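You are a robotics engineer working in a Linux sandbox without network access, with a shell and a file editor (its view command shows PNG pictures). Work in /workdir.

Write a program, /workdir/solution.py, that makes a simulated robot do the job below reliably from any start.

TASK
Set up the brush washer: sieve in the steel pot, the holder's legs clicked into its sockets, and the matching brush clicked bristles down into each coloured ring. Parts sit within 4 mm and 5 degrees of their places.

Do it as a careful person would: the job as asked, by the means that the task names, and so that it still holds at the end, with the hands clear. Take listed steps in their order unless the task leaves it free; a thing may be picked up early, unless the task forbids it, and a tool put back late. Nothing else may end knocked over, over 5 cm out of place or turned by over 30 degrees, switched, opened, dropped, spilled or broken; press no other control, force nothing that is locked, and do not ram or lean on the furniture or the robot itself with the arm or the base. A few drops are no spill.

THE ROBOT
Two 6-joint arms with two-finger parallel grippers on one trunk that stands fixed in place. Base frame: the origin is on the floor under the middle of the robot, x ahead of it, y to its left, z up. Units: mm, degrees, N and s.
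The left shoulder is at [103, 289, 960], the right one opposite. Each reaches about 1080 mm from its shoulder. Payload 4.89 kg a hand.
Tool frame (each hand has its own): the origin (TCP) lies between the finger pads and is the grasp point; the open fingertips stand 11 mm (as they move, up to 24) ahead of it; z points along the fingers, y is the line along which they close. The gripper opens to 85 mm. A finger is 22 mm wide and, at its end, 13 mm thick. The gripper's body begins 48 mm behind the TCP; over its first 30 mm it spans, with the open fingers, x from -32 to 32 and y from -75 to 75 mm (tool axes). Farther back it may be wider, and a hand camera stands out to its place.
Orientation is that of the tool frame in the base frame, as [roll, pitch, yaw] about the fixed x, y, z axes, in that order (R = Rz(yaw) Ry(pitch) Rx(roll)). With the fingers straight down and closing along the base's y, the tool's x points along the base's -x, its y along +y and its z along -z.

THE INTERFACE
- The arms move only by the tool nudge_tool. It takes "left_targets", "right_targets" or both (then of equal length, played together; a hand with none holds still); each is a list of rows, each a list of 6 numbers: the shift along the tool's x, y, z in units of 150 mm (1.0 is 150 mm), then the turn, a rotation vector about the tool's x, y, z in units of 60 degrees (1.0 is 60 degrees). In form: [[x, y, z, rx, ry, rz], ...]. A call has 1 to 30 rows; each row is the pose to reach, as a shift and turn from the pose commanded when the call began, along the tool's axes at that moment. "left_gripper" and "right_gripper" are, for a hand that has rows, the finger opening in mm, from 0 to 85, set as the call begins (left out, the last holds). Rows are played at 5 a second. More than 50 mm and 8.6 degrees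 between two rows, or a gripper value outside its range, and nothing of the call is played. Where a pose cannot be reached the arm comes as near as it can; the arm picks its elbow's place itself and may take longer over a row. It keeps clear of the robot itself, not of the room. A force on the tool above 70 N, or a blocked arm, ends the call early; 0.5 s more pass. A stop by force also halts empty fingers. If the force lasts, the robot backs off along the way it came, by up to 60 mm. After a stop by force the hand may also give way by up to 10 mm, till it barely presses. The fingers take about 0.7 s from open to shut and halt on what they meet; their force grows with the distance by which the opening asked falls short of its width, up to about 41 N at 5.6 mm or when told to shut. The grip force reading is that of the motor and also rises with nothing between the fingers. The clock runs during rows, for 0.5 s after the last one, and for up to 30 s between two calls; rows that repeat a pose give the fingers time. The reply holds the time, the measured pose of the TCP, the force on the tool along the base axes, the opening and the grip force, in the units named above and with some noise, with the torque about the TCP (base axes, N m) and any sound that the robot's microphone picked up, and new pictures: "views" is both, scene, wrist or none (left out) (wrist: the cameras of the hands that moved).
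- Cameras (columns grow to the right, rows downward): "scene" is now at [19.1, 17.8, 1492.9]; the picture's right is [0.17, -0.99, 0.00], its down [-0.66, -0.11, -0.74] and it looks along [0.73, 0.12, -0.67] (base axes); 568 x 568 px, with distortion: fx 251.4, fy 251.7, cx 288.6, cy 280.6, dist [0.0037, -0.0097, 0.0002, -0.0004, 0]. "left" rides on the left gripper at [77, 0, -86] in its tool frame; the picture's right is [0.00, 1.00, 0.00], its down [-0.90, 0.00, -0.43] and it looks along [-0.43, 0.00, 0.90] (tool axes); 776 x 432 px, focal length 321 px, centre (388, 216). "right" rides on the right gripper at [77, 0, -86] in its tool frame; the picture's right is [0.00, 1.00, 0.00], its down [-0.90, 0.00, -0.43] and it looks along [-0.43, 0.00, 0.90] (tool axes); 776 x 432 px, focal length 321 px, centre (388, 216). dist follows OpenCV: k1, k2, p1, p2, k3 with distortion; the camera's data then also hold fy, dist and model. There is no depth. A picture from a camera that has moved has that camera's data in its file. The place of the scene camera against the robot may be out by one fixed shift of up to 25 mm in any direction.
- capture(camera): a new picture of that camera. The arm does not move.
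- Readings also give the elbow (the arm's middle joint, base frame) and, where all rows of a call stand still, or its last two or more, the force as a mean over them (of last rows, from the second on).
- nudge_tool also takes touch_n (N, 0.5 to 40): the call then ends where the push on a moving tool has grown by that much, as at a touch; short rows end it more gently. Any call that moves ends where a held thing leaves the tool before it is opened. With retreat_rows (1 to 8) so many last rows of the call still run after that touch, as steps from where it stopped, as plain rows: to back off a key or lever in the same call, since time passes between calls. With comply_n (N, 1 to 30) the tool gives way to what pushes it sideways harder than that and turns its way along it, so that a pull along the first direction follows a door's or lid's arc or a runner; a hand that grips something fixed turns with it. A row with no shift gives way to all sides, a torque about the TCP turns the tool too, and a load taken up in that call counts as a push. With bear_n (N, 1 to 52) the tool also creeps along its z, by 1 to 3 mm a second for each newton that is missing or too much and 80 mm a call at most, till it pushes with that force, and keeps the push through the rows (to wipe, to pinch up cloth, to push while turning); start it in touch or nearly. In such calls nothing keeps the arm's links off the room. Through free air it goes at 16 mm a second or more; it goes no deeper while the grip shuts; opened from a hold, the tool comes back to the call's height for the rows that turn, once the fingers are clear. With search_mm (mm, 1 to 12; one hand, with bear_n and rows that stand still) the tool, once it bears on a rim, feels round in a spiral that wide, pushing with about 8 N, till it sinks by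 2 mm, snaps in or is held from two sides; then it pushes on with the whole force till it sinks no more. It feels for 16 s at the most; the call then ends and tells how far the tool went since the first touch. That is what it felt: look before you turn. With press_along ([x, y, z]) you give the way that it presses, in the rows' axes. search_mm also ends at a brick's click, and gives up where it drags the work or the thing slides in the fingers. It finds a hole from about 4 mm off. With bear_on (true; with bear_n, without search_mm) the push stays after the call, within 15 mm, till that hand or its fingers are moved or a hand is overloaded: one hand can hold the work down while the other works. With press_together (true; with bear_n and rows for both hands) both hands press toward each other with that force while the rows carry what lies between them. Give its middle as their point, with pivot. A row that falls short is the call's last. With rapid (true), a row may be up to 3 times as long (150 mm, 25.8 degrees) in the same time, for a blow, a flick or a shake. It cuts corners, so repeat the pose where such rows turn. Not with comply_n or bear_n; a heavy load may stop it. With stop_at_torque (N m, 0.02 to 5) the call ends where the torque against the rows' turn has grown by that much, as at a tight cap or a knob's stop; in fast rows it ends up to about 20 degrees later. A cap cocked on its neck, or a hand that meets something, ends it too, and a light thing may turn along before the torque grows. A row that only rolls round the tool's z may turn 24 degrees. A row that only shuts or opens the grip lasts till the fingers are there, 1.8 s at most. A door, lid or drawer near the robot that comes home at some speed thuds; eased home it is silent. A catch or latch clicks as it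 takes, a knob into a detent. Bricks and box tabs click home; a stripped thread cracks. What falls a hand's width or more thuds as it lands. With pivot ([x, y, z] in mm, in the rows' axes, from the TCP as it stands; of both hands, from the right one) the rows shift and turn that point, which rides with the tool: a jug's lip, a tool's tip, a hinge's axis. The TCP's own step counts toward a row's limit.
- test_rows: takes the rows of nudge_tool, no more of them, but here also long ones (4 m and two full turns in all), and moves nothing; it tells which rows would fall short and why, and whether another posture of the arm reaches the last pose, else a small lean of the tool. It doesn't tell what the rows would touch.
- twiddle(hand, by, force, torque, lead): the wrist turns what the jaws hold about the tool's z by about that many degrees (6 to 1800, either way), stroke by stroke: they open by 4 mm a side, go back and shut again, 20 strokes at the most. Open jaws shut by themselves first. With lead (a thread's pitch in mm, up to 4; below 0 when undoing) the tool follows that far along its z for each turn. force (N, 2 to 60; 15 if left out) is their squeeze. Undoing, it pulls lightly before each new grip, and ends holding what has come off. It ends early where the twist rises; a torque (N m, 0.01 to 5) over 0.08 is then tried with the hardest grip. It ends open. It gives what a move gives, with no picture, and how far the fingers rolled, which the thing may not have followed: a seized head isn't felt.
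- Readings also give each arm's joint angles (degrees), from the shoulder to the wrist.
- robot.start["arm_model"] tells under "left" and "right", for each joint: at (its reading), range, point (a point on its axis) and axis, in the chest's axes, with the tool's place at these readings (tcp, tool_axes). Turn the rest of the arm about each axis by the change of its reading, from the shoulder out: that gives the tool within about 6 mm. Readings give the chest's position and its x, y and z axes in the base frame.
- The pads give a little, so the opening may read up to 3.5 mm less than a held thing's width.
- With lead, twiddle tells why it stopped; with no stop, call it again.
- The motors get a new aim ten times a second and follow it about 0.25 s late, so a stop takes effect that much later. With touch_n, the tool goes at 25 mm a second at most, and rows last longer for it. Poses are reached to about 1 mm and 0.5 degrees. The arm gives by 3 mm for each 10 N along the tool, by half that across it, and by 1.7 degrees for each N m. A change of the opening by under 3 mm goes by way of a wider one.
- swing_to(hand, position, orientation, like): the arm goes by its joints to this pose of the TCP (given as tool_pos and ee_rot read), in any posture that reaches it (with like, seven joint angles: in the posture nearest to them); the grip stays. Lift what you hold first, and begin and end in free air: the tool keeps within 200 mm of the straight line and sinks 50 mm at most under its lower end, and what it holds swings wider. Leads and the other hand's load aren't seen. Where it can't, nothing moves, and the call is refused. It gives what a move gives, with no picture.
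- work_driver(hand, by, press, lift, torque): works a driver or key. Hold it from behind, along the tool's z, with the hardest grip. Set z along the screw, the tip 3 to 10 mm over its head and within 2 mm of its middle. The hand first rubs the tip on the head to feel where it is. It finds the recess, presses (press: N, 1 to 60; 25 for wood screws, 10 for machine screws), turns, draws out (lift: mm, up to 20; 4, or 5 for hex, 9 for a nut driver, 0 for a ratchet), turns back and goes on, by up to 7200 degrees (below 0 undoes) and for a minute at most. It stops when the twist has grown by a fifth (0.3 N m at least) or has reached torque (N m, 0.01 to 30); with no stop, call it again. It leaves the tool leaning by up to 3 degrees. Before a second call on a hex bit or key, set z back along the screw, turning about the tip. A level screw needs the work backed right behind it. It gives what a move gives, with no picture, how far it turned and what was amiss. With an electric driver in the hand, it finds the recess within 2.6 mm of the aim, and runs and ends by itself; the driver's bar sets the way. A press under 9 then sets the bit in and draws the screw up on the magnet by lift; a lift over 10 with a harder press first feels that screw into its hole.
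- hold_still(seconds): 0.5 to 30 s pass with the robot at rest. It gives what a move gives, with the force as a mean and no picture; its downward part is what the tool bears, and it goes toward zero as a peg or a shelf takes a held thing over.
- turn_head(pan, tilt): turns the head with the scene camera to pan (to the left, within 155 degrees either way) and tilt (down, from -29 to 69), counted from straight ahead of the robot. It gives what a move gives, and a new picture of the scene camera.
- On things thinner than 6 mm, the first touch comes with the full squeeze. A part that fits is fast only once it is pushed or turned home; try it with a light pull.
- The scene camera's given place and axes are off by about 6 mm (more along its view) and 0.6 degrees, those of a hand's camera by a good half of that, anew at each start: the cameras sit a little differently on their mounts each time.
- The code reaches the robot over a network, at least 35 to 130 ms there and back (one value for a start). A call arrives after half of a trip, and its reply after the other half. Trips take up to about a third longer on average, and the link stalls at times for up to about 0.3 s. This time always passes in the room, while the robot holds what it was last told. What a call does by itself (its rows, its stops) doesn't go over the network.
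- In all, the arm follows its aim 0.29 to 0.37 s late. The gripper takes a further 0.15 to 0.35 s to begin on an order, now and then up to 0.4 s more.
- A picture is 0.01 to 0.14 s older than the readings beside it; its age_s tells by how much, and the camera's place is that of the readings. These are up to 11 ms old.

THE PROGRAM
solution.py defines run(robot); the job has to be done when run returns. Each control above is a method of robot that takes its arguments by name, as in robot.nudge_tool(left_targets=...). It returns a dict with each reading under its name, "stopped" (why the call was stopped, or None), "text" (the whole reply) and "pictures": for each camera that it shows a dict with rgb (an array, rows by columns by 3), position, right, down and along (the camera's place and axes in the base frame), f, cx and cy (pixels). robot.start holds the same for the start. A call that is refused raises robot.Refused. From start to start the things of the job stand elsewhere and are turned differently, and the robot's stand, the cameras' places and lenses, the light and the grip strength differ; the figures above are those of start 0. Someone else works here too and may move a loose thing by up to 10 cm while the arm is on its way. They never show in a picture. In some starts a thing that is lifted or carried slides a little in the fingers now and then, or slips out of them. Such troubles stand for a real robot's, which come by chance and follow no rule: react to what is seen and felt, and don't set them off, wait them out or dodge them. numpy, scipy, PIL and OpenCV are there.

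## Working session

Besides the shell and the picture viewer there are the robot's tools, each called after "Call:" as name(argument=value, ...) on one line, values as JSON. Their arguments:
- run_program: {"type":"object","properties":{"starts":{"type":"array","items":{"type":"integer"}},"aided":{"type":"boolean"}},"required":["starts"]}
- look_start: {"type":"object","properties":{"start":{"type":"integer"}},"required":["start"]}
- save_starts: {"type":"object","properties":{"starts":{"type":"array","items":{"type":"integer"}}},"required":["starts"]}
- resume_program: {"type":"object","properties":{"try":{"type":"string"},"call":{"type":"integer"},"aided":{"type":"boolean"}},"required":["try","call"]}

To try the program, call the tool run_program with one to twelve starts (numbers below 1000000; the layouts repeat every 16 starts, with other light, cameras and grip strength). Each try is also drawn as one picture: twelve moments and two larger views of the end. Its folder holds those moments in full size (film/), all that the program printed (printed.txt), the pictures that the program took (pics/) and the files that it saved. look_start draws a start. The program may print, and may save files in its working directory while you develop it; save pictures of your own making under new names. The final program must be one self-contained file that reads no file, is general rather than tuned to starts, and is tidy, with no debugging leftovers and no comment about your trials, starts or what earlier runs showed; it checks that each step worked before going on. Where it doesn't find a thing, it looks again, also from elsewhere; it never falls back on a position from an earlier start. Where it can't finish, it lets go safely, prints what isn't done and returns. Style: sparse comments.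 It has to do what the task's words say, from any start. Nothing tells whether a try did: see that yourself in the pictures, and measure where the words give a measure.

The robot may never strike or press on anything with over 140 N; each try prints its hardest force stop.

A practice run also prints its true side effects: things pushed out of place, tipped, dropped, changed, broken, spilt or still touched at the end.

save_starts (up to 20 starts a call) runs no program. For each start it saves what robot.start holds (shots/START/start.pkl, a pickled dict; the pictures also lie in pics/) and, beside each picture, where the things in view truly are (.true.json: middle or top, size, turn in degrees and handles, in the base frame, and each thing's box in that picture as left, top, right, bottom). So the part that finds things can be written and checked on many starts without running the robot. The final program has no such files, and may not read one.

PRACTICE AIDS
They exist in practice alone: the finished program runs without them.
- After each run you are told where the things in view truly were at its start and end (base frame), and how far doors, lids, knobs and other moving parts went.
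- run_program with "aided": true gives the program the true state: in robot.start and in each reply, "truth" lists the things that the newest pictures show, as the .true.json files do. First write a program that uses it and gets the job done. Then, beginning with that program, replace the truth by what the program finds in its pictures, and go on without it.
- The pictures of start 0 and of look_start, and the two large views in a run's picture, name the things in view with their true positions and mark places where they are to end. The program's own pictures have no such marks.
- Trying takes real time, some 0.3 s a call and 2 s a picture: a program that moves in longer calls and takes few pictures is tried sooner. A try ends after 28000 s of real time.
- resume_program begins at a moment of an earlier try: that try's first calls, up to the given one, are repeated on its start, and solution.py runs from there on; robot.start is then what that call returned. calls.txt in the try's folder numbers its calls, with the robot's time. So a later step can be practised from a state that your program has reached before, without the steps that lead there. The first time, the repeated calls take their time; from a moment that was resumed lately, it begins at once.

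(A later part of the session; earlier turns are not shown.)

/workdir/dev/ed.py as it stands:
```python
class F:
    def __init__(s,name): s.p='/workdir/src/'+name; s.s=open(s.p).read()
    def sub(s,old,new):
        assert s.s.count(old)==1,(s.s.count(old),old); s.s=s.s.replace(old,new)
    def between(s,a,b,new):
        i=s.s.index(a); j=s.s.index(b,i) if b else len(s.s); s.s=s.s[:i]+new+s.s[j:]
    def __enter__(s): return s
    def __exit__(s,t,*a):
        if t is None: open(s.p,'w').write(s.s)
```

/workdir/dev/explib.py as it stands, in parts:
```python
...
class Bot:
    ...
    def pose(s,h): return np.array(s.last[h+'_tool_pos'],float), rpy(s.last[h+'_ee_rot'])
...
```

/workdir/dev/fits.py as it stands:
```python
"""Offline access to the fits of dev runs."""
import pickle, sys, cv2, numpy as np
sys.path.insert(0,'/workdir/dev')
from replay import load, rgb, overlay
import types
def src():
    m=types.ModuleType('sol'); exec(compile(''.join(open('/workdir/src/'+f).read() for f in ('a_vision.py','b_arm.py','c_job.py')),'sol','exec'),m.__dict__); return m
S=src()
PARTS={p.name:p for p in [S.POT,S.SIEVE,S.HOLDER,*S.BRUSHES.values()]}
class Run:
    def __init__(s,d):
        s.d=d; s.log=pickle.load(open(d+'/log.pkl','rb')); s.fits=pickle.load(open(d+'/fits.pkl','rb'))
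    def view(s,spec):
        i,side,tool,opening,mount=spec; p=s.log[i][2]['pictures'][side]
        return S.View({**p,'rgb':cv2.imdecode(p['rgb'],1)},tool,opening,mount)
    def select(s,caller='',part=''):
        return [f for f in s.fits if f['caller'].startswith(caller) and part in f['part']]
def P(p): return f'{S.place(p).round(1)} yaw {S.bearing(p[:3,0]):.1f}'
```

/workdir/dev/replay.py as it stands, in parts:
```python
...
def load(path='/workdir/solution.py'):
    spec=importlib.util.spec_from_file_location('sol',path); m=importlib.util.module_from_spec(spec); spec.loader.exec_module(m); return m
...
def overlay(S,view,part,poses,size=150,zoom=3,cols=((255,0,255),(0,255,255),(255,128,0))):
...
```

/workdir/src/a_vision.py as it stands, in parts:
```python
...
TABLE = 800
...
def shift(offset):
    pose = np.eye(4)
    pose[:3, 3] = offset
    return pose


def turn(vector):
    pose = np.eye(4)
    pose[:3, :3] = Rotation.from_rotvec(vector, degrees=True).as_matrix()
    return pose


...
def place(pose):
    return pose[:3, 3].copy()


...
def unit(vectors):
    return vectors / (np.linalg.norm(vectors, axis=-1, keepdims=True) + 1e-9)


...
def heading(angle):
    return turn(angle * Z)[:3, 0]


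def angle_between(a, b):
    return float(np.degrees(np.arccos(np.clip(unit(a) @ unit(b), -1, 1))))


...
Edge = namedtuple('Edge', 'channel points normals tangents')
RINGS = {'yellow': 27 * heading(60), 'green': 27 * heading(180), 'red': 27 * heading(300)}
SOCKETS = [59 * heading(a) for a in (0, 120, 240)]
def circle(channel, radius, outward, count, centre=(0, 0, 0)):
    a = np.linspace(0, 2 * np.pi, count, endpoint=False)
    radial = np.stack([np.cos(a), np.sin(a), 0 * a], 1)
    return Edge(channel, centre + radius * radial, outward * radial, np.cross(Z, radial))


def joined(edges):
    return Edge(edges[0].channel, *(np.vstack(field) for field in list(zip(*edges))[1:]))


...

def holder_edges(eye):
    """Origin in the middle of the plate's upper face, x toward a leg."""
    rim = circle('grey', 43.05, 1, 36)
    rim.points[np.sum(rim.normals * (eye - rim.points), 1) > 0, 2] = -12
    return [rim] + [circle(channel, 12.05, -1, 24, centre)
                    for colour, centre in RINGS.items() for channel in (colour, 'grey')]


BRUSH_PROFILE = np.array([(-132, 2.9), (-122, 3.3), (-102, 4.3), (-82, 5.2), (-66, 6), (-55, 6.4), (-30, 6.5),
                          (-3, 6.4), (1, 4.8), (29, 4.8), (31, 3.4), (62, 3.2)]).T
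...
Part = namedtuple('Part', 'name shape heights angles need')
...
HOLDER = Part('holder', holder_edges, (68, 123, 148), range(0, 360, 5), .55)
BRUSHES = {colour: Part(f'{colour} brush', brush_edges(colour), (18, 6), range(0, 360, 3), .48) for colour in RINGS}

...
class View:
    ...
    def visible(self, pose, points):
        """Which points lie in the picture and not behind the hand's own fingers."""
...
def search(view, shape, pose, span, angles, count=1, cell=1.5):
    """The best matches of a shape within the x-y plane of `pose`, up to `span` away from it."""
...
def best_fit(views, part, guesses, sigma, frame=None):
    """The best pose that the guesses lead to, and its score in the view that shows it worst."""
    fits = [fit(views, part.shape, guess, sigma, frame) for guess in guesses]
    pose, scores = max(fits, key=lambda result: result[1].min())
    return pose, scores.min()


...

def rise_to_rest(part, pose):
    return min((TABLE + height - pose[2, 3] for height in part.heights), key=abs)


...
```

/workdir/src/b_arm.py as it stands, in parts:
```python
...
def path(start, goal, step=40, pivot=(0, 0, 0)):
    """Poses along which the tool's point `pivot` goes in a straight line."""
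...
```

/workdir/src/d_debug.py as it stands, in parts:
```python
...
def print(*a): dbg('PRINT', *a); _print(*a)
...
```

Call:
run_program(starts=[51,52,53,54,55,56,57,58,59,60,61,62])

```text
start 51: the program ran to its end; ended at 443 s after 255 calls; force stops 0; side effects: none; picture: runs/013_start51/film.png
truly, at the start (base frame, mm): steel pot middle [755.0, 112.0, 840.0], turned -154.0 degrees; round sieve middle [731.0, 297.0, 845.0], turned -111.0 degrees; brush holder middle [751.0, 445.0, 844.0], turned -95.0 degrees; red bristle brush middle [729.0, -128.0, 818.0], turned 171.0 degrees; yellow bristle brush middle [788.0, -137.0, 818.0], turned 171.0 degrees; green bristle brush middle [670.0, -119.0, 818.0], turned 171.0 degrees; brush rest middle [731.0, -115.0, 809.0], turned -99.0 degrees; art brush middle [910.0, -100.0, 805.0], turned 93.0 degrees; glue tub lid middle [990.0, -230.0, 869.0], turned 0.0 degrees
truly, at the end (base frame, mm): steel pot middle [755.0, 112.0, 840.0], turned -154.0 degrees; round sieve middle [752.0, 118.0, 849.0], turned -123.0 degrees; brush holder middle [756.0, 110.0, 900.0], turned -154.0 degrees; red bristle brush middle [737.0, 96.0, 946.0], turned 26.0 degrees; yellow bristle brush middle [779.0, 117.0, 946.0], turned 32.0 degrees; green bristle brush middle [740.0, 143.0, 946.0], turned 26.0 degrees; brush rest middle [732.0, -115.0, 809.0], turned -98.0 degrees
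truly, parts that move: orange clamp lever turns from 2 (shut) to 48 (open) degrees: 1.5 at the start, 1.5 to 1.5 on the way, 1.5 at the end
The brush washer is set up.
calls 256 cpu 131

start 52: the program ran to its end; ended at 453 s after 253 calls; force stops 0; side effects: none; picture: runs/013_start52/film.png
truly, at the start (base frame, mm): steel pot middle [789.0, 102.0, 840.0], turned 84.0 degrees; round sieve middle [832.0, 304.0, 845.0], turned -30.0 degrees; brush holder middle [841.0, 463.0, 844.0], turned -54.0 degrees; red bristle brush middle [775.0, -135.0, 818.0], turned -171.0 degrees; yellow bristle brush middle [835.0, -125.0, 818.0], turned -171.0 degrees; green bristle brush middle [716.0, -144.0, 818.0], turned -171.0 degrees; brush rest middle [773.0, -121.0, 809.0], turned -81.0 degrees
truly, at the end (base frame, mm): steel pot middle [789.0, 103.0, 840.0], turned 84.0 degrees; round sieve middle [796.0, 102.0, 849.0], turned -45.0 degrees; brush holder middle [802.0, 109.0, 900.0], turned -36.0 degrees; red bristle brush middle [823.0, 99.0, 946.0], turned 28.0 degrees; yellow bristle brush middle [785.0, 127.0, 946.0], turned 27.0 degrees; green bristle brush middle [780.0, 80.0, 946.0], turned 26.0 degrees; brush rest middle [774.0, -121.0, 809.0], turned -81.0 degrees
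truly, parts that move: orange clamp lever turns from 2 (shut) to 48 (open) degrees: 1.5 at the start, 1.5 to 1.5 on the way, 1.5 at the end
The brush washer is set up.
calls 254 cpu 119

start 53: the program ran to its end; ended at 431 s after 232 calls; force stops 0; side effects: none; picture: runs/013_start53/film.png
truly, at the start (base frame, mm): steel pot middle [754.0, 105.0, 840.0], turned -180.0 degrees; round sieve middle [765.0, 255.0, 845.0], turned -16.0 degrees; brush holder middle [818.0, 426.0, 844.0], turned 132.0 degrees; red bristle brush middle [836.0, -117.0, 818.0], turned -170.0 degrees; yellow bristle brush middle [895.0, -106.0, 818.0], turned -170.0 degrees; green bristle brush middle [777.0, -127.0, 818.0], turned -170.0 degrees
truly, at the end (base frame, mm): steel pot middle [754.0, 105.0, 840.0], turned -180.0 degrees; round sieve middle [754.0, 111.0, 849.0], turned -27.0 degrees; brush holder middle [746.0, 116.0, 900.0], turned 60.0 degrees; red bristle brush middle [754.0, 139.0, 946.0], turned 32.0 degrees; yellow bristle brush middle [731.0, 98.0, 946.0], turned 24.0 degrees; green bristle brush middle [778.0, 98.0, 946.0], turned 29.0 degrees; brush rest middle [834.0, -103.0, 809.0], turned -80.0 degrees
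truly, parts that move: orange clamp lever turns from 2 (shut) to 48 (open) degrees: 1.5 at the start, 1.5 to 1.5 on the way, 1.5 at the end
The brush washer is set up.
calls 233 cpu 118

start 54: the program ran to its end; ended at 427 s after 245 calls; force stops 0; side effects: none; picture: runs/013_start54/film.png
truly, at the start (base frame, mm): steel pot middle [886.0, 212.0, 840.0], turned -90.0 degrees; round sieve middle [847.0, 387.0, 845.0], turned -21.0 degrees; brush holder middle [830.0, 529.0, 844.0], turned -1.0 degrees; red bristle brush middle [853.0, -20.0, 818.0], turned 177.0 degrees; yellow bristle brush middle [913.0, -23.0, 818.0], turned 177.0 degrees; green bristle brush middle [794.0, -17.0, 818.0], turned 177.0 degrees
truly, at the end (base frame, mm): steel pot middle [887.0, 213.0, 840.0], turned -90.0 degrees; round sieve middle [880.0, 214.0, 849.0], turned -33.0 degrees; brush holder middle [889.0, 213.0, 900.0], turned -90.0 degrees; red bristle brush middle [893.0, 190.0, 946.0], turned 30.0 degrees; yellow bristle brush middle [893.0, 237.0, 946.0], turned 32.0 degrees; green bristle brush middle [853.0, 213.0, 946.0], turned 31.0 degrees
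truly, parts that move: orange clamp lever turns from 2 (shut) to 48 (open) degrees: 1.5 at the start, 1.5 to 1.5 on the way, 1.5 at the end
The brush washer is set up.
calls 246 cpu 119

start 55: the program ran to its end; ended at 452 s after 244 calls; force stops 0; side effects: none; picture: runs/013_start55/film.png
truly, at the start (base frame, mm): steel pot middle [836.0, 176.0, 840.0], turned -105.0 degrees; round sieve middle [830.0, 399.0, 845.0], turned -56.0 degrees; brush holder middle [842.0, 540.0, 844.0], turned 92.0 degrees; red bristle brush middle [857.0, -60.0, 818.0], turned -164.0 degrees; yellow bristle brush middle [915.0, -44.0, 818.0], turned -164.0 degrees; green bristle brush middle [799.0, -76.0, 818.0], turned -164.0 degrees
truly, at the end (base frame, mm): steel pot middle [836.0, 176.0, 840.0], turned -105.0 degrees; round sieve middle [829.0, 179.0, 849.0], turned -72.0 degrees; brush holder middle [827.0, 187.0, 900.0], turned 15.0 degrees; red bristle brush middle [848.0, 197.0, 946.0], turned 33.0 degrees; yellow bristle brush middle [803.0, 185.0, 946.0], turned 20.0 degrees; green bristle brush middle [836.0, 152.0, 946.0], turned 31.0 degrees
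truly, parts that move: orange clamp lever turns from 2 (shut) to 48 (open) degrees: 1.5 at the start, 1.5 to 1.5 on the way, 1.5 at the end
The brush washer is set up.
calls 245 cpu 125

start 56: the program ran to its end; ended at 463 s after 248 calls; force stops 0; side effects: none; picture: runs/013_start56/film.png
truly, at the start (base frame, mm): steel pot middle [844.0, 123.0, 840.0], turned -83.0 degrees; round sieve middle [900.0, 281.0, 845.0], turned -4.0 degrees; brush holder middle [850.0, 474.0, 844.0], turned -119.0 degrees; red bristle brush middle [846.0, -118.0, 818.0], turned -176.0 degrees; yellow bristle brush middle [905.0, -113.0, 818.0], turned -176.0 degrees; green bristle brush middle [786.0, -122.0, 818.0], turned -176.0 degrees; brush rest middle [844.0, -104.0, 809.0], turned -86.0 degrees
truly, at the end (base frame, mm): steel pot middle [844.0, 123.0, 840.0], turned -83.0 degrees; round sieve middle [838.0, 122.0, 849.0], turned -16.0 degrees; brush holder middle [833.0, 114.0, 900.0], turned 157.0 degrees; red bristle brush middle [810.0, 119.0, 946.0], turned 27.0 degrees; yellow bristle brush middle [853.0, 100.0, 946.0], turned 30.0 degrees; green bristle brush middle [848.0, 147.0, 946.0], turned 30.0 degrees; brush rest middle [845.0, -104.0, 809.0], turned -85.0 degrees
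truly, parts that move: orange clamp lever turns from 2 (shut) to 48 (open) degrees: 1.5 at the start, 1.5 to 1.5 on the way, 1.5 at the end
The brush washer is set up.
calls 249 cpu 139

start 57: the program ran to its end; ended at 434 s after 240 calls; force stops 0; side effects: none; picture: runs/013_start57/film.png
truly, at the start (base frame, mm): steel pot middle [811.0, 224.0, 840.0], turned 53.0 degrees; round sieve middle [821.0, 404.0, 845.0], turned 24.0 degrees; brush holder middle [819.0, 561.0, 844.0], turned -39.0 degrees; red bristle brush middle [797.0, -20.0, 818.0], turned 172.0 degrees; yellow bristle brush middle [856.0, -28.0, 818.0], turned 172.0 degrees; green bristle brush middle [737.0, -11.0, 818.0], turned 172.0 degrees; brush rest middle [798.0, -6.0, 809.0], turned -98.0 degrees
truly, at the end (base frame, mm): steel pot middle [812.0, 224.0, 840.0], turned 53.0 degrees; round sieve middle [817.0, 220.0, 849.0], turned 10.0 degrees; brush holder middle [826.0, 223.0, 900.0], turned -67.0 degrees; red bristle brush middle [839.0, 204.0, 946.0], turned 32.0 degrees; yellow bristle brush middle [821.0, 247.0, 946.0], turned 35.0 degrees; green bristle brush middle [792.0, 210.0, 946.0], turned 32.0 degrees
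truly, parts that move: orange clamp lever turns from 2 (shut) to 48 (open) degrees: 1.5 at the start, 1.5 to 1.5 on the way, 1.5 at the end
The brush washer is set up.
calls 241 cpu 126

start 58: the program ran to its end; ended at 498 s after 165 calls; force stops 0; side effects: none; picture: runs/013_start58/film.png
truly, at the start (base frame, mm): steel pot middle [816.0, 209.0, 840.0], turned 113.0 degrees; round sieve middle [800.0, 390.0, 845.0], turned 2.0 degrees; brush holder middle [825.0, 596.0, 844.0], turned -28.0 degrees; red bristle brush middle [857.0, -47.0, 818.0], turned 144.0 degrees; yellow bristle brush middle [906.0, -82.0, 818.0], turned 144.0 degrees; green bristle brush middle [809.0, -12.0, 818.0], turned 144.0 degrees
truly, at the end (base frame, mm): steel pot middle [816.0, 209.0, 840.0], turned 113.0 degrees; round sieve middle [822.0, 212.0, 849.0], turned -11.0 degrees; brush holder middle [947.0, 589.0, 838.0], turned -176.0 degrees; red bristle brush middle [857.0, -47.0, 818.0], turned 144.0 degrees; yellow bristle brush middle [906.0, -82.0, 818.0], turned 144.0 degrees; green bristle brush middle [809.0, -12.0, 818.0], turned 144.0 degrees
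Trouble: the part slipped out of the fingers
Trouble: the part slipped out of the fingers
Trouble: the holder is not to be seen
Trouble: the holder is not to be seen
Trouble: the holder is not to be seen
Trouble: the holder is not to be seen
Trouble: the holder is not to be seen
Trouble: the holder is not to be seen
Not done: the holder is not clicked in; the yellow brush is not clicked into its ring; the green brush is not clicked into its ring; the red brush is not clicked into its ring
calls 166 cpu 292

start 59: the program ran to its end; ended at 420 s after 248 calls; force stops 0; side effects: none; picture: runs/013_start59/film.png
truly, at the start (base frame, mm): steel pot middle [793.0, 120.0, 840.0], turned -146.0 degrees; round sieve middle [855.0, 328.0, 845.0], turned 101.0 degrees; brush holder middle [799.0, 486.0, 844.0], turned 2.0 degrees; red bristle brush middle [809.0, -117.0, 818.0], turned -157.0 degrees; yellow bristle brush middle [864.0, -93.0, 818.0], turned -157.0 degrees; green bristle brush middle [754.0, -140.0, 818.0], turned -157.0 degrees
truly, at the end (base frame, mm): steel pot middle [793.0, 120.0, 840.0], turned -147.0 degrees; round sieve middle [790.0, 126.0, 849.0], turned 85.0 degrees; brush holder middle [793.0, 134.0, 900.0], turned -27.0 degrees; red bristle brush middle [816.0, 127.0, 946.0], turned 32.0 degrees; yellow bristle brush middle [774.0, 148.0, 946.0], turned 20.0 degrees; green bristle brush middle [777.0, 101.0, 946.0], turned 28.0 degrees; brush rest middle [805.0, -104.0, 809.0], turned -66.0 degrees
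truly, parts that move: orange clamp lever turns from 2 (shut) to 48 (open) degrees: 1.5 at the start, 1.5 to 1.5 on the way, 1.5 at the end
The brush washer is set up.
calls 249 cpu 122

start 60: the program ran to its end; ended at 457 s after 258 calls; force stops 0; side effects: none; picture: runs/013_start60/film.png
truly, at the start (base frame, mm): steel pot middle [694.0, 164.0, 840.0], turned 88.0 degrees; round sieve middle [785.0, 306.0, 845.0], turned -37.0 degrees; brush holder middle [717.0, 477.0, 844.0], turned 43.0 degrees; red bristle brush middle [755.0, -83.0, 818.0], turned -153.0 degrees; yellow bristle brush middle [808.0, -56.0, 818.0], turned -153.0 degrees; green bristle brush middle [701.0, -110.0, 818.0], turned -153.0 degrees; brush rest middle [748.0, -71.0, 809.0], turned -63.0 degrees
truly, at the end (base frame, mm): steel pot middle [694.0, 164.0, 840.0], turned 88.0 degrees; round sieve middle [701.0, 164.0, 849.0], turned -51.0 degrees; brush holder middle [692.0, 164.0, 900.0], turned 88.0 degrees; red bristle brush middle [688.0, 187.0, 946.0], turned 36.0 degrees; yellow bristle brush middle [687.0, 140.0, 946.0], turned 30.0 degrees; green bristle brush middle [728.0, 162.0, 946.0], turned 31.0 degrees; brush rest middle [749.0, -71.0, 809.0], turned -63.0 degrees
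truly, parts that move: orange clamp lever turns from 2 (shut) to 48 (open) degrees: 1.5 at the start, 1.5 to 1.5 on the way, 1.5 at the end
The brush washer is set up.
calls 259 cpu 128

start 61: the program ran to its end; ended at 415 s after 246 calls; force stops 0; side effects: none; picture: runs/013_start61/film.png
truly, at the start (base frame, mm): steel pot middle [771.0, 160.0, 840.0], turned 2.0 degrees; round sieve middle [743.0, 328.0, 845.0], turned -77.0 degrees; brush holder middle [757.0, 535.0, 844.0], turned 5.0 degrees; red bristle brush middle [745.0, -33.0, 818.0], turned 178.0 degrees; yellow bristle brush middle [805.0, -34.0, 818.0], turned 178.0 degrees; green bristle brush middle [685.0, -31.0, 818.0], turned 178.0 degrees; brush rest middle [745.0, -19.0, 809.0], turned -91.0 degrees
truly, at the end (base frame, mm): steel pot middle [771.0, 161.0, 840.0], turned 2.0 degrees; round sieve middle [772.0, 154.0, 849.0], turned -90.0 degrees; brush holder middle [771.0, 163.0, 900.0], turned 2.0 degrees; red bristle brush middle [794.0, 168.0, 946.0], turned 33.0 degrees; yellow bristle brush middle [747.0, 166.0, 946.0], turned 32.0 degrees; green bristle brush middle [772.0, 127.0, 946.0], turned 32.0 degrees
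truly, parts that move: orange clamp lever turns from 2 (shut) to 48 (open) degrees: 1.5 at the start, 1.5 to 1.5 on the way, 1.5 at the end
The brush washer is set up.
calls 247 cpu 124

start 62: the program ran to its end; ended at 417 s after 246 calls; force stops 0; side effects: none; picture: runs/013_start62/film.png
truly, at the start (base frame, mm): steel pot middle [724.0, 191.0, 840.0], turned 174.0 degrees; round sieve middle [784.0, 364.0, 845.0], turned -1.0 degrees; brush holder middle [780.0, 530.0, 844.0], turned -155.0 degrees; red bristle brush middle [724.0, -38.0, 818.0], turned -173.0 degrees; yellow bristle brush middle [784.0, -30.0, 818.0], turned -173.0 degrees; green bristle brush middle [665.0, -46.0, 818.0], turned -173.0 degrees; brush rest middle [722.0, -25.0, 809.0], turned -83.0 degrees
truly, at the end (base frame, mm): steel pot middle [723.0, 190.0, 840.0], turned 174.0 degrees; round sieve middle [725.0, 197.0, 849.0], turned -14.0 degrees; brush holder middle [723.0, 188.0, 900.0], turned 174.0 degrees; red bristle brush middle [700.0, 187.0, 946.0], turned 33.0 degrees; yellow bristle brush middle [746.0, 181.0, 946.0], turned 33.0 degrees; green bristle brush middle [727.0, 224.0, 946.0], turned 38.0 degrees; brush rest middle [723.0, -24.0, 809.0], turned -82.0 degrees
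truly, parts that move: orange clamp lever turns from 2 (shut) to 48 (open) degrees: 1.5 at the start, 1.5 to 1.5 on the way, 1.5 at the end
The brush washer is set up.
calls 247 cpu 119
```

```bash
cd /workdir && grep -n -B8 -A14 "PRINT Trouble: the part" runs/013_start58/dbg.txt | cut -c1-190 | head -70; cat dev/replay.py; ls runs/013_start58 runs/013_start58/pics | head -50
```

```text
95-#72 t121 l pick<bring_to_pot<holder [821.6, 587.2, 898.3] [-180    0 -178] F [-0.4, 0.5, -0.6] w 45.1  
96-#73 t122 l settle<pick<bring_to_pot [821.5, 587.1, 896.2] [-180    0 -178] F [-0.5, 0.5, 1.3] w 45.1  
97-#74 t123 l settle<pick<bring_to_pot [821.1, 588.5, 896.4] [ 180    0 -179] F [0.6, -0.1, 0.6] w 45.1  
98-#75 t124 l settle<pick<bring_to_pot [821.5, 587.6, 895.5] [-180    0 -178] F [0.4, 0.4, 0.2] w 45.1  
99-#76 pic left look<look<pick
100-   fit pick<bring_to_pot<holder holder n1 score 0.75 [821.1 587.9 867.7] yaw 61.6 xz 0.0 moved [-0.  -0.  -0.4] 0.2
101-#77 t126 l fingers<pick<bring_to_pot [821.4, 587.7, 895.3] [-180    0 -178] F [0.5, -0.3, 0.2] w 13.8  
102-#78 t129 l bring_to_pot<holder [818.3, 588.7, 1003.4] [-180    0 -178] F [-0.3, 0.7, -0.2] w 0.0  stopped in row 6 (left hand): the held thing left the tool; 
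103:PRINT Trouble: the part slipped out of the fingers
104-#79 t132 l fingers<recover [818.4, 588.7, 1003.4] [-180    0 -178] F [0.3, 0.1, 0.1] w 31.8  
105-#80 t134 l fingers<look_closely<locate [818.4, 588.7, 1003.4] [-180    0 -178] F [0.2, 0.1, 0.1] w 84.9  
106-#81 t136 l travel<look_at<look_closely [810.0, 584.4, 968.4] [-180    0 -168] F [-0.1, 0.5, 0.0] w 84.9  
107-#82 t136 l look_at<look_closely<locate [810.7, 586.0, 966.1] [ 180    0 -168] F [0.3, 1.3, 0.3] w 84.9  
108-#83 pic left look<look<look_at
109-   fit detect<locate<holder holder n9 score 0.82 [819.1 587.4 867.9] yaw 63.0 xz -0.0 moved [ 0.2 -0.5 -0.1] 2.0
110-#84 t146 l fingers<pick<bring_to_pot [810.6, 586.0, 966.0] [ 180    0 -168] F [0.0, 0.8, -0.1] w 45.1  
111-#85 t147 l travel<pick<bring_to_pot [818.6, 587.4, 964.6] [-180    0 -177] F [-0.3, 0.8, 0.8] w 45.1  
112-#86 t148 l pick<bring_to_pot<holder [819.2, 587.7, 966.5] [-180    0 -177] F [0.4, -0.5, -0.3] w 45.1  
113-#87 pic left look<look<pick
114-   fit pick<bring_to_pot<holder holder n1 score 0.78 [819.1 587.6 868. ] yaw 63.0 xz -0.0 moved [0.  0.2 0. ] 0.0
115-#88 t149 l travel<pick<bring_to_pot [816.5, 586.6, 946.5] [-180    0 -177] F [0.2, 0.4, 0.0] w 45.1  
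116-#89 t152 l pick<bring_to_pot<holder [820.9, 587.9, 898.3] [-180    0 -177] F [-0.2, 0.3, 0.2] w 45.1  
117-#90 t153 l settle<pick<bring_to_pot [820.0, 588.5, 896.5] [-180    0 -177] F [1.0, -0.8, 0.0] w 45.1  
118-#91 t154 l settle<pick<bring_to_pot [819.1, 588.3, 895.2] [ 180    0 -177] F [0.3, 0.3, 0.3] w 45.1  
119-#92 t155 l settle<pick<bring_to_pot [819.4, 587.2, 895.4] [-180    0 -177] F [-0.5, -0.4, -0.3] w 45.1  
120-#93 pic left look<look<pick
121-   fit pick<bring_to_pot<holder holder n1 score 0.75 [819.  587.8 867.5] yaw 62.9 xz 0.1 moved [-0.   0.2 -0.6] 0.2
122-#94 t158 l fingers<pick<bring_to_pot [819.4, 587.2, 895.5] [ 180    0 -177] F [0.0, -0.2, 0.6] w 14.0  
123-#95 t160 l bring_to_pot<holder [819.2, 588.3, 1004.9] [-180    0 -177] F [-0.5, 0.4, 0.1] w 0.0  stopped in row 6 (left hand): the held thing left the tool; 
124:PRINT Trouble: the part slipped out of the fingers
125-#96 t162 l fingers<recover [819.2, 588.3, 1004.9] [-180    0 -177] F [0.4, 0.3, 0.4] w 31.9  
126-#97 t165 l fingers<look_closely<locate [819.2, 588.3, 1004.9] [-180    0 -177] F [-0.1, -0.5, 0.0] w 85.1  
127-#98 t166 l travel<look_at<look_closely [808.8, 585.1, 966.9] [-180    0 -168] F [-0.5, 0.3, 0.3] w 85.1  
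128-#99 t167 l look_at<look_closely<locate [808.7, 585.3, 966.6] [-180    0 -168] F [0.1, 0.3, -0.1] w 85.1  
129-#100 pic left look<look<look_at
130-   fit detect<locate<holder holder n9 score 0.13 [915.1 586.9 868. ] yaw 45.6 xz 0.0 moved [-0.8  0.4  0. ] 0.6
131-#101 t176 l travel<locate<holder [646.2, 349.7, 1131.3] [180  15 180] F [-0.3, -0.6, -0.2] w 85.1  
132-#102 pic left look<look<locate
133-   fit detect<locate<holder holder n9 score 0.27 [770.7 101.8 948. ] yaw -94.1 xz 0.0 moved [-26.3  74.3  80. ] 104.1
134-#103 t189 l travel<locate<holder [699.3, 548.8, 1127.8] [-180   15  180] F [0.0, -0.2, -0.9] w 85.1  
135-#104 pic left look<look<locate
136-   fit detect<locate<holder holder n9 score 0.19 [915.5 587.1 868. ] yaw 43.7 xz 0.0 moved [ 1.  -1.9  0. ] 1.3
137-#105 t203 l travel<locate<holder [704.8, 152.2, 1127.6] [ 180   15 -180] F [-0.2, 0.9, -0.3] w 85.1  
138-#106 pic left look<look<locate
"""Replays a recorded log through solution.py (dev build); calls HOOK on each fit."""
import pickle, sys, cv2, numpy as np, importlib.util, os
def load(path='/workdir/solution.py'):
    spec=importlib.util.spec_from_file_location('sol',path); m=importlib.util.module_from_spec(spec); spec.loader.exec_module(m); return m
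def fat(r): return {**r,'pictures':{k:{**p,'rgb':cv2.imdecode(p['rgb'],1)} for k,p in r.get('pictures',{}).items()}}
class End(BaseException): pass
class Robot:
    class Refused(Exception): pass
    def __init__(s,d,stop=None):
        s.log=pickle.load(open(d+'/log.pkl','rb')); s.start=fat(s.log[0][2]); s.i=0; s.stop=stop
    def __getattr__(s,name):
        def call(**kw):
            s.i+=1
            if s.i>=len(s.log) or (s.stop and s.i>s.stop): raise End
            n,k,r=s.log[s.i]
            if n!=name: print('diverged at',s.i); raise End
            return fat(r)
        return call
def rgb(view): return np.clip(np.dstack(view.planes)-15,0,255).astype(np.uint8)
def overlay(S,view,part,poses,size=150,zoom=3,cols=((255,0,255),(0,255,255),(255,128,0))):
    im=rgb(view)[:,:,::-1]
    pts=[np.vstack([view.project(p,e.points) for e in part.shape(view.eye(p))]) for p in poses]
    c=((pts[0].min(0)+pts[0].max(0))/2).astype(int); o=c-size//2
    M=np.array([[zoom,0,-o[0]*zoom],[0,zoom,-o[1]*zoom]],float)
    out=cv2.warpAffine(im,M,(size*zoom,size*zoom),flags=cv2.INTER_CUBIC)
    for q,col in zip(pts,cols):
        for p in q: cv2.circle(out,tuple(np.rint((p-o)*zoom).astype(int).tolist()),1,col,-1)
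    return out
def collect(d,want,stop=None):
    S=load(); R=Robot(d,stop); got=[]
    def hook(views,part,pose,score,caller):
        if want(caller,part): got.append(dict(i=R.i,views=[S.copy(v) for v in views],part=part,pose=pose,score=score,caller=caller))
    S.HOOK=hook
    try: S._run(R)
    except End: pass
    return S,got
runs/013_start58:
calls.txt
dbg.txt
film
film.png
fits.pkl
log.pkl
pics
printed.txt
solution.py

runs/013_start58/pics:
000_left.json
000_left.png
000_right.json
000_right.png
000_scene.json
000_scene.png
003_left.json
003_left.png
007_left.json
007_left.png
011_left.json
011_left.png
014_left.json
014_left.png
018_left.json
018_left.png
021_left.json
021_left.png
024_left.json
024_left.png
028_left.json
028_left.png
031_left.json
031_left.png
034_left.json
034_left.png
039_left.json
039_left.png
048_left.json
048_left.png
054_left.json
054_left.png
058_left.json
058_left.png
077_left.json
077_left.png
081_left.json
081_left.png
```

```bash
cd /workdir && cat > /tmp/v1.py <<'EOF'
import pickle,cv2,numpy as np
log=pickle.load(open('runs/013_start58/log.pkl','rb'))
ims=[cv2.imdecode(log[i][2]['pictures']['left']['rgb'],1)[:,:,::-1] for i in (83,100,104,102)]
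cv2.imwrite('pics/tip58.png',np.vstack([np.hstack(ims[:2]),np.hstack(ims[2:])]))
EOF
python /tmp/v1.py; sed -n 90,100p runs/013_start58/calls.txt | cut -c1-200; grep -n "slipped" -B1 runs/011_start112/dbg.txt | cut -c1-160
```

```text
90 152.8 s nudge_tool
91 153.7 s nudge_tool
92 154.7 s nudge_tool
93 154.7 s capture
94 157.5 s nudge_tool
95 159.8 s nudge_tool
96 162.3 s nudge_tool
97 165.2 s nudge_tool
98 166.3 s nudge_tool
99 167.3 s nudge_tool
100 167.4 s capture
101-#78 t124 l travel<carry<bring_to_pot [823.9, 413.7, 1004.7] [180  10 177] F [-0.4, 0.5, -0.5] w 0.0  stopped in row 8 (left hand): the held thing left the t
102:PRINT Trouble: the part slipped out of the fingers
```

View /workdir/pics/tip58.png

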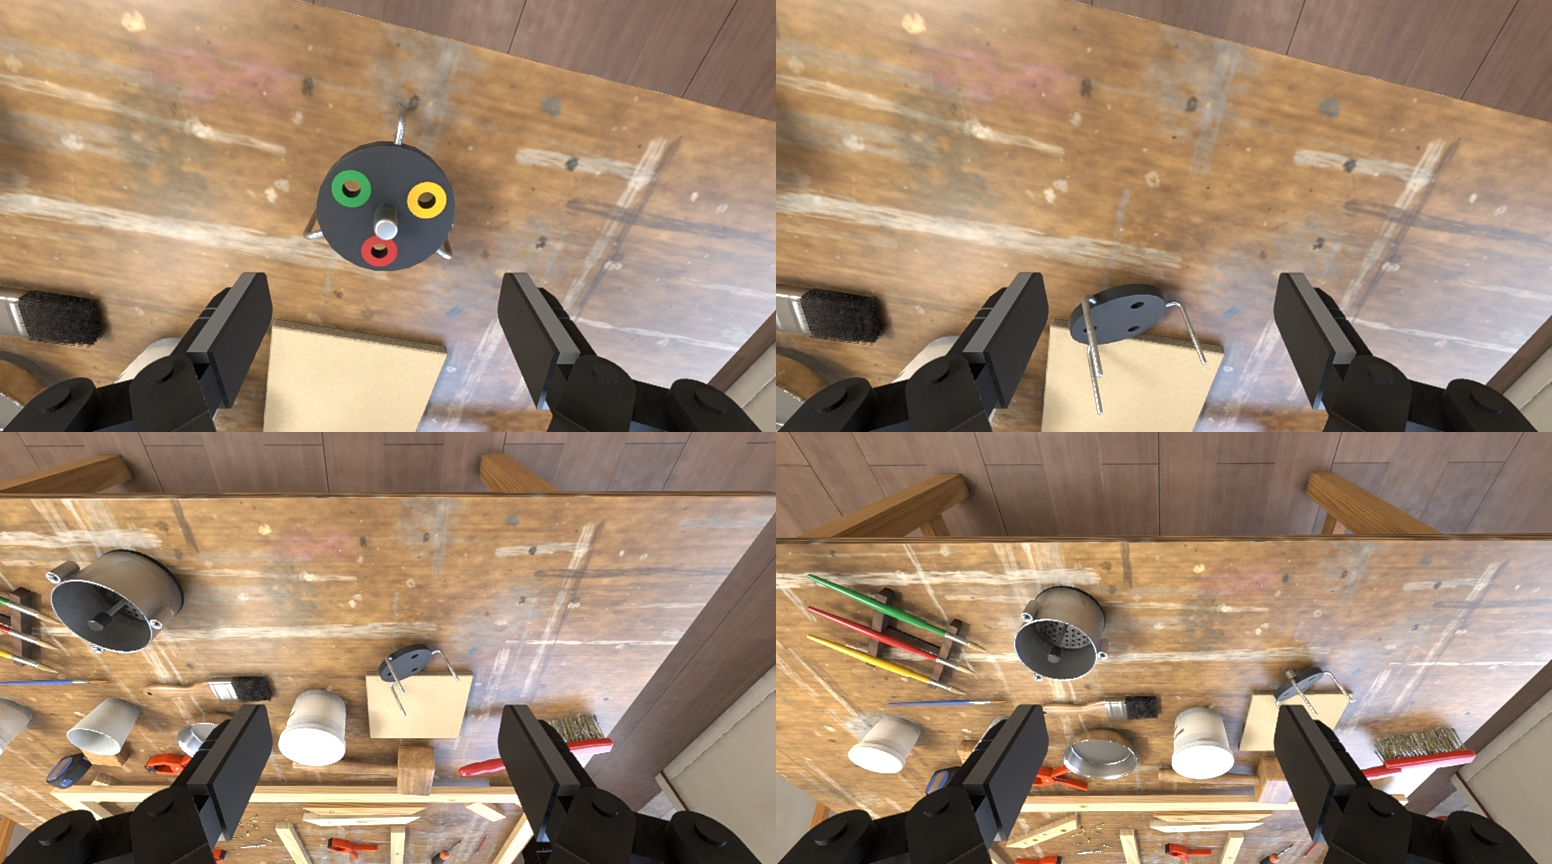

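```bash
cd /workdir && grep -n "pic left" runs/011_start112/dbg.txt | sed -n 17,24p; cat > /tmp/v1.py <<'EOF'
import pickle,cv2,numpy as np
def im(d,i): return cv2.imdecode(pickle.load(open(f'runs/{d}/log.pkl','rb'))[i][2]['pictures']['left']['rgb'],1)[:,:,::-1]
a=im('013_start58',100)[265:425,270:470]; b=im('013_start58',104)[190:310,335:485]
log=pickle.load(open('runs/011_start112/log.pkl','rb'))
idx=[i for i,l in enumerate(log) if l[0]=='capture' and i>78][:2]; print(idx)
c=[im('011_start112',i) for i in idx]
cv2.imwrite('pics/tip.png',np.vstack([np.hstack([cv2.resize(x,(776,620),interpolation=cv2.INTER_CUBIC) for x in (a,b)]),np.hstack(c)]))
EOF
python /tmp/v1.py; grep -h "carry<bring_to_pot\|bring_to_pot<holder \[" runs/013_start5[1-4]/dbg.txt | cut -c1-130 | head -20
```

```text
92:#71 pic left look<look<pick
97:#75 pic left look<look<pick
106:#82 pic left look<look<look_at
109:#84 pic left look<look<locate
112:#86 pic left look<look<locate
115:#88 pic left look<look<locate
118:#90 pic left look<look<locate
123:#93 pic left look<look<look_at
[82, 84]
#42 t74 l travel<carry<bring_to_pot [798.3, 228.2, 989.4] [-180    0  156] F [-0.2, -0.1, -1.1] w 15.8  
#45 t76 l travel<carry<bring_to_pot [753.7, 120.5, 990.5] [-180    0  156] F [0.2, -0.8, -0.9] w 15.8  
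#71 t118 l pick<bring_to_pot<holder [740.7, 447.3, 965.1] [-180    0 -125] F [-1.0, -0.8, -0.2] w 45.2  
#74 t122 l pick<bring_to_pot<holder [742.7, 446.5, 900.4] [ 180    0 -125] F [-0.6, -1.1, 0.2] w 45.2  
#78 t128 l bring_to_pot<holder [742.6, 445.0, 1002.9] [-180    0 -125] F [-0.3, -0.3, -1.6] w 14.0  
#79 t131 l travel<carry<bring_to_pot [757.4, 240.3, 1003.9] [180   0 176] F [0.0, -0.3, -1.2] w 13.5  
#80 t131 l bring_to_pot<holder [757.4, 240.7, 1004.0] [-180    0  176] F [-0.3, 0.3, -0.9] w 13.5  
#82 t142 l travel<carry<bring_to_pot [753.7, 118.9, 1006.7] [180  -1 177] F [0.5, 0.1, 0.2] w 13.5  
#83 t145 l bring_to_pot<holder [751.7, 118.5, 985.6] [-180   -1  177] F [-0.4, 1.0, -1.1] w 13.5  
#85 t153 l settle<bring_to_pot<holder [751.9, 118.8, 983.6] [180  -1 177] F [0.0, 0.2, -1.4] w 13.5  
#86 t153 l settle<bring_to_pot<holder [751.9, 119.3, 985.2] [180  -1 177] F [-0.7, -0.2, -0.6] w 13.5  
#87 t154 l settle<bring_to_pot<holder [750.6, 119.3, 984.9] [-180   -1  177] F [0.2, 0.2, -1.2] w 13.5  
#88 t155 l settle<bring_to_pot<holder [751.7, 119.2, 984.1] [180  -1 177] F [-0.2, 0.1, -1.0] w 13.5  
#89 t157 l press_home<bring_to_pot<holder [751.9, 118.9, 959.3] [180  -1 177] F [0.0, 0.0, -2.1] w 13.5  
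#90 t158 l press_home<bring_to_pot<holder [751.6, 118.9, 956.7] [180  -1 177] F [0.0, -0.7, -1.3] w 13.5  
#91 t159 l press_home<bring_to_pot<holder [751.7, 118.7, 955.0] [180  -1 177] F [0.2, 0.9, -1.5] w 13.5  
#92 t160 l press_home<bring_to_pot<holder [751.0, 118.7, 953.9] [180   0 177] F [0.4, 0.8, 3.2] w 13.5  
#93 t162 l press_home<bring_to_pot<holder [751.3, 118.6, 953.8] [180   0 177] F [-1.1, 0.6, 8.0] w 13.5  
#94 t163 l press_home<bring_to_pot<holder [751.4, 118.6, 953.7] [180   0 177] F [-2.0, -0.1, 11.1] w 13.5  
#95 t164 l press_home<bring_to_pot<holder [751.5, 118.8, 952.5] [180   0 177] F [-1.9, 1.3, 13.6] w 13.5 snap 
```

View /workdir/pics/tip.png

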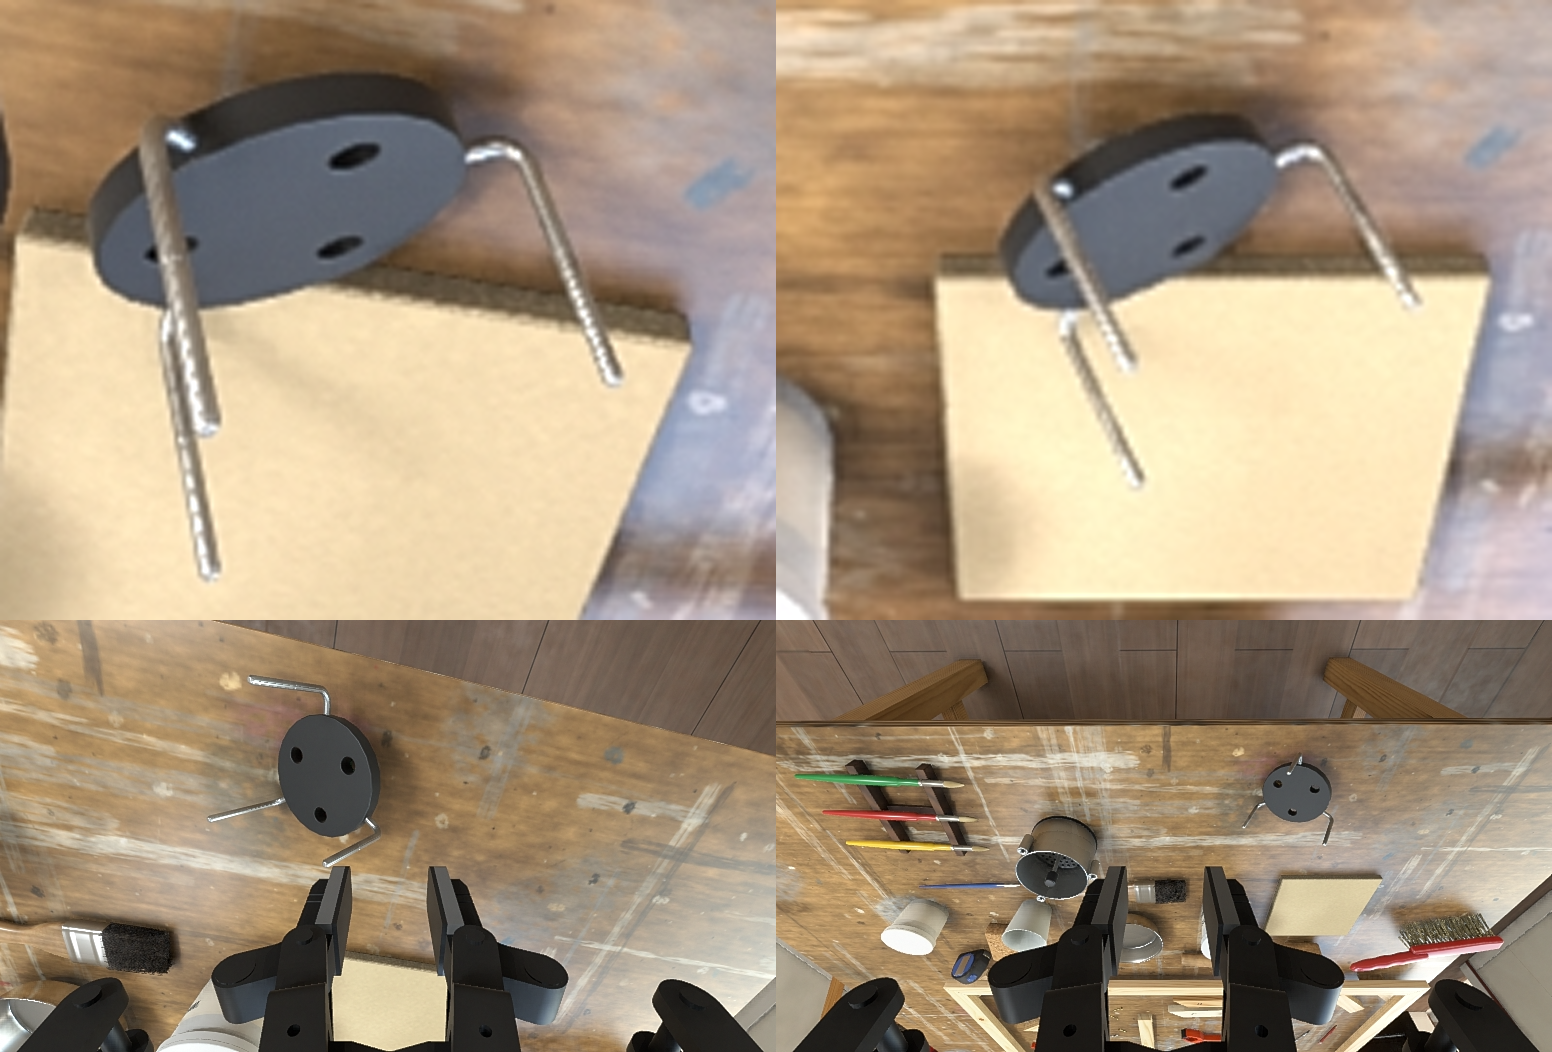

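```bash
cd /workdir && cp -r src src_v2 && cat > /tmp/e2.py <<'EOF'
import sys; sys.path.insert(0,'/workdir/dev')
from ed import F
with F('a_vision.py') as f:
    f.between('def holder_edges(eye):','BRUSH_PROFILE =','''def plate_edges(eye):
    """The outline of the holder's plate, seen from any side."""
    rim, near = circle('grey', 43.05, 1, 36), np.sign(eye[2] + 6) * Z
    face = np.where(np.sum(rim.normals * (eye - rim.points), 1, keepdims=True) > 0, -near, near)
    return [Edge('grey', rim.points + 6 * (face - Z), rim.normals + face, rim.tangents)]


def holder_edges(eye):
    """Origin in the middle of the plate's upper face, x toward a leg."""
    return plate_edges(eye) + [circle(channel, 12.05, -1, 24, centre)
                               for colour, centre in RINGS.items() for channel in (colour, 'grey')]


def tipped_edges(eye):
    """The holder seen from any side: its plate, the rings or the holes under them, and its legs."""
    radius, outward, face = (12.05, -1, 0) if eye[2] > -6 else (6.3, 1, -12)
    rings = joined([circle('grey', radius, outward, 16, centre + face * Z) for centre in RINGS.values()])
    legs = np.array([socket + z * Z for socket in SOCKETS for z in range(-66, -12, 6)])
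    crossing = (-6 - legs[:, 2:]) / (eye[2] - legs[:, 2:])
    legs = legs[(np.abs(crossing[:, 0] - .5) > .5) | (np.hypot(*(legs + crossing * (eye - legs)).T[:2]) > 48)]
    side = unit(np.cross(Z, eye - legs))
    flanks = [joined([Edge(channel, legs + 2.7 * k * side, outward * k * side, Z + 0 * legs) for k in (-1, 1)])
              for channel, outward in (('yellow', 1), ('blue', -1))]
    return plate_edges(eye) + [rings] + flanks


''')
    f.sub('''BRUSHES = {colour''','''PLATE = HOLDER._replace(shape=plate_edges)
TIPPED = Part('tipped holder', tipped_edges, (35,), range(0, 120, 15), .4)
BRUSHES = {colour''')
    f.sub('''def rise_to_rest(''','''def detect_tipped(view, around, span):
    """Looks for the holder's plate as an oval, then for the way that the rest of the holder lies."""
    rim, plates = circle('grey', 43, 1, 48), []
    for offset in product(range(-(span // 100) * 100, span, 100), repeat=2):
        centre = shift([*around[:2] + offset, TABLE + TIPPED.heights[0]])
        eye = view.eye(centre)
        plane = centre @ turn(unit(np.cross(Z, eye)) * angle_between(Z, eye))
        for tilt in (20, 45, 60, 72, 83) if view.visible(plane, rim.points).any() else ():
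            narrow = heading(tilt) @ (1, .14, 0)
            oval = Edge('grey', rim.points * (1, narrow, 1), rim.normals * (narrow, 1, 1), None)
            match, = search(view, lambda _: [oval], plane, 55, range(0, 180, 12), cell=2)
            plates.append(best_fit([view], PLATE, [match @ turn(tilt * X) @ shift(6 * Z)], (6, 6, 8, 10, 10, 10), match))
    guesses = []
    for plate, _ in sorted(plates, key=lambda result: -result[1])[:4]:
        middle = plate @ shift(-6 * Z)
        for mirror, flip, spin in product((0, 180), (0, 180), TIPPED.angles):
            guesses.append(middle @ turn(mirror * unit(view.eye(middle))) @ turn(flip * X) @ turn(spin * Z) @ shift(6 * Z))
    return best_fit([view], TIPPED, guesses, (4, 4, 4, 5, 5, 8)), plates


def rise_to_rest(''')
EOF
python /tmp/e2.py && cat > dev/tip1.py <<'EOF'
import sys,time; sys.path.insert(0,'/workdir/dev')
from fits import *
np.set_printoptions(precision=2,suppress=True)
outs=[]
for d,i,around,span in [('013_start58',100,(819,588),140),('013_start58',104,(850,550),330),('013_start58',102,(800,350),330),('011_start112',82,(830,413),140),('011_start112',84,(800,350),330),('011_start112',86,(850,550),330),('013_start58',83,(819,588),140),('013_start58',108,(710,350),330)]:
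    R=Run('runs/'+d)
    spec=[v for f in R.fits for v in f['views'] if v[0]==i][0]
    v=R.view(spec); t=time.time()
    (pose,score),plates=S.detect_tipped(v,np.array(around,float),span)
    top=sorted(plates,key=lambda r:-r[1])[:6]
    print(d,i,f'{time.time()-t:.0f}s',S.place(pose),'u',pose[:3,2],f'{score:.2f}',[(S.place(p).round().astype(int).tolist(),round(float(s),2)) for p,s in top])
    outs.append(overlay(S,v,S.TIPPED,[pose],size=190,zoom=2))
cv2.imwrite('pics/tip.png',np.vstack([np.hstack(outs[:4]),np.hstack(outs[4:])]))
EOF
python dev/tip1.py
```

```text
013_start58 100 9s [714.26 575.28 834.62] u [ 1.   -0.   -0.09] 0.39 [([714, 573, 834], 0.68), ([715, 602, 836], 0.62), ([934, 579, 845], 0.58), ([716, 718, 851], 0.5), ([952, 503, 860], 0.46), ([922, 582, 836], 0.36)]
013_start58 104 14s [1020.98  272.04  780.95] u [-0.72 -0.02 -0.7 ] 0.43 [([1180, 734, 871], 0.8), ([960, 629, 839], 0.75), ([1028, 272, 787], 0.68), ([1168, 523, 864], 0.68), ([967, 330, 864], 0.67), ([1169, 503, 865], 0.66)]
013_start58 102 14s [817.35  31.88 862.08] u [-0.5   0.39 -0.77] 0.36 [([851, -8, 838], 0.81), ([1066, 514, 802], 0.73), ([1003, 493, 852], 0.69), ([823, 26, 872], 0.67), ([942, 293, 865], 0.65), ([997, 292, 818], 0.65)]
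011_start112 82 9s [794.97 530.87 815.43] u [ 0.01  0.5  -0.87] 0.38 [([979, 360, 830], 0.77), ([945, 393, 863], 0.56), ([794, 522, 820], 0.48), ([980, 346, 855], 0.46), ([794, 530, 829], 0.45), ([800, 527, 817], 0.44)]
011_start112 84 15s [833.85 217.65 874.87] u [-0.91  0.42  0.04] 0.39 [([976, 670, 821], 0.82), ([968, 136, 807], 0.8), ([924, 165, 854], 0.79), ([842, 214, 883], 0.78), ([936, 635, 857], 0.77), ([970, 606, 827], 0.76)]
011_start112 86 13s [790.79 533.91 827.23] u [-0.04  0.53 -0.85] 0.64 [([885, 210, 904], 0.81), ([788, 527, 843], 0.78), ([1170, 555, 865], 0.77), ([788, 527, 844], 0.74), ([965, 354, 848], 0.73), ([964, 598, 833], 0.7)]
013_start58 83 10s [714.27 574.78 834.55] u [ 0.99 -0.   -0.1 ] 0.38 [([714, 572, 834], 0.68), ([942, 567, 853], 0.61), ([958, 631, 839], 0.58), ([949, 547, 844], 0.51), ([717, 719, 852], 0.5), ([879, 594, 804], 0.47)]
013_start58 108 16s [860.79  -0.26 818.08] u [-0.41  0.31 -0.86] 0.45 [([694, 558, 828], 0.81), ([814, 20, 867], 0.76), ([865, -4, 828], 0.73), ([1002, 277, 814], 0.73), ([691, 499, 835], 0.7), ([1009, 495, 847], 0.68)]
```

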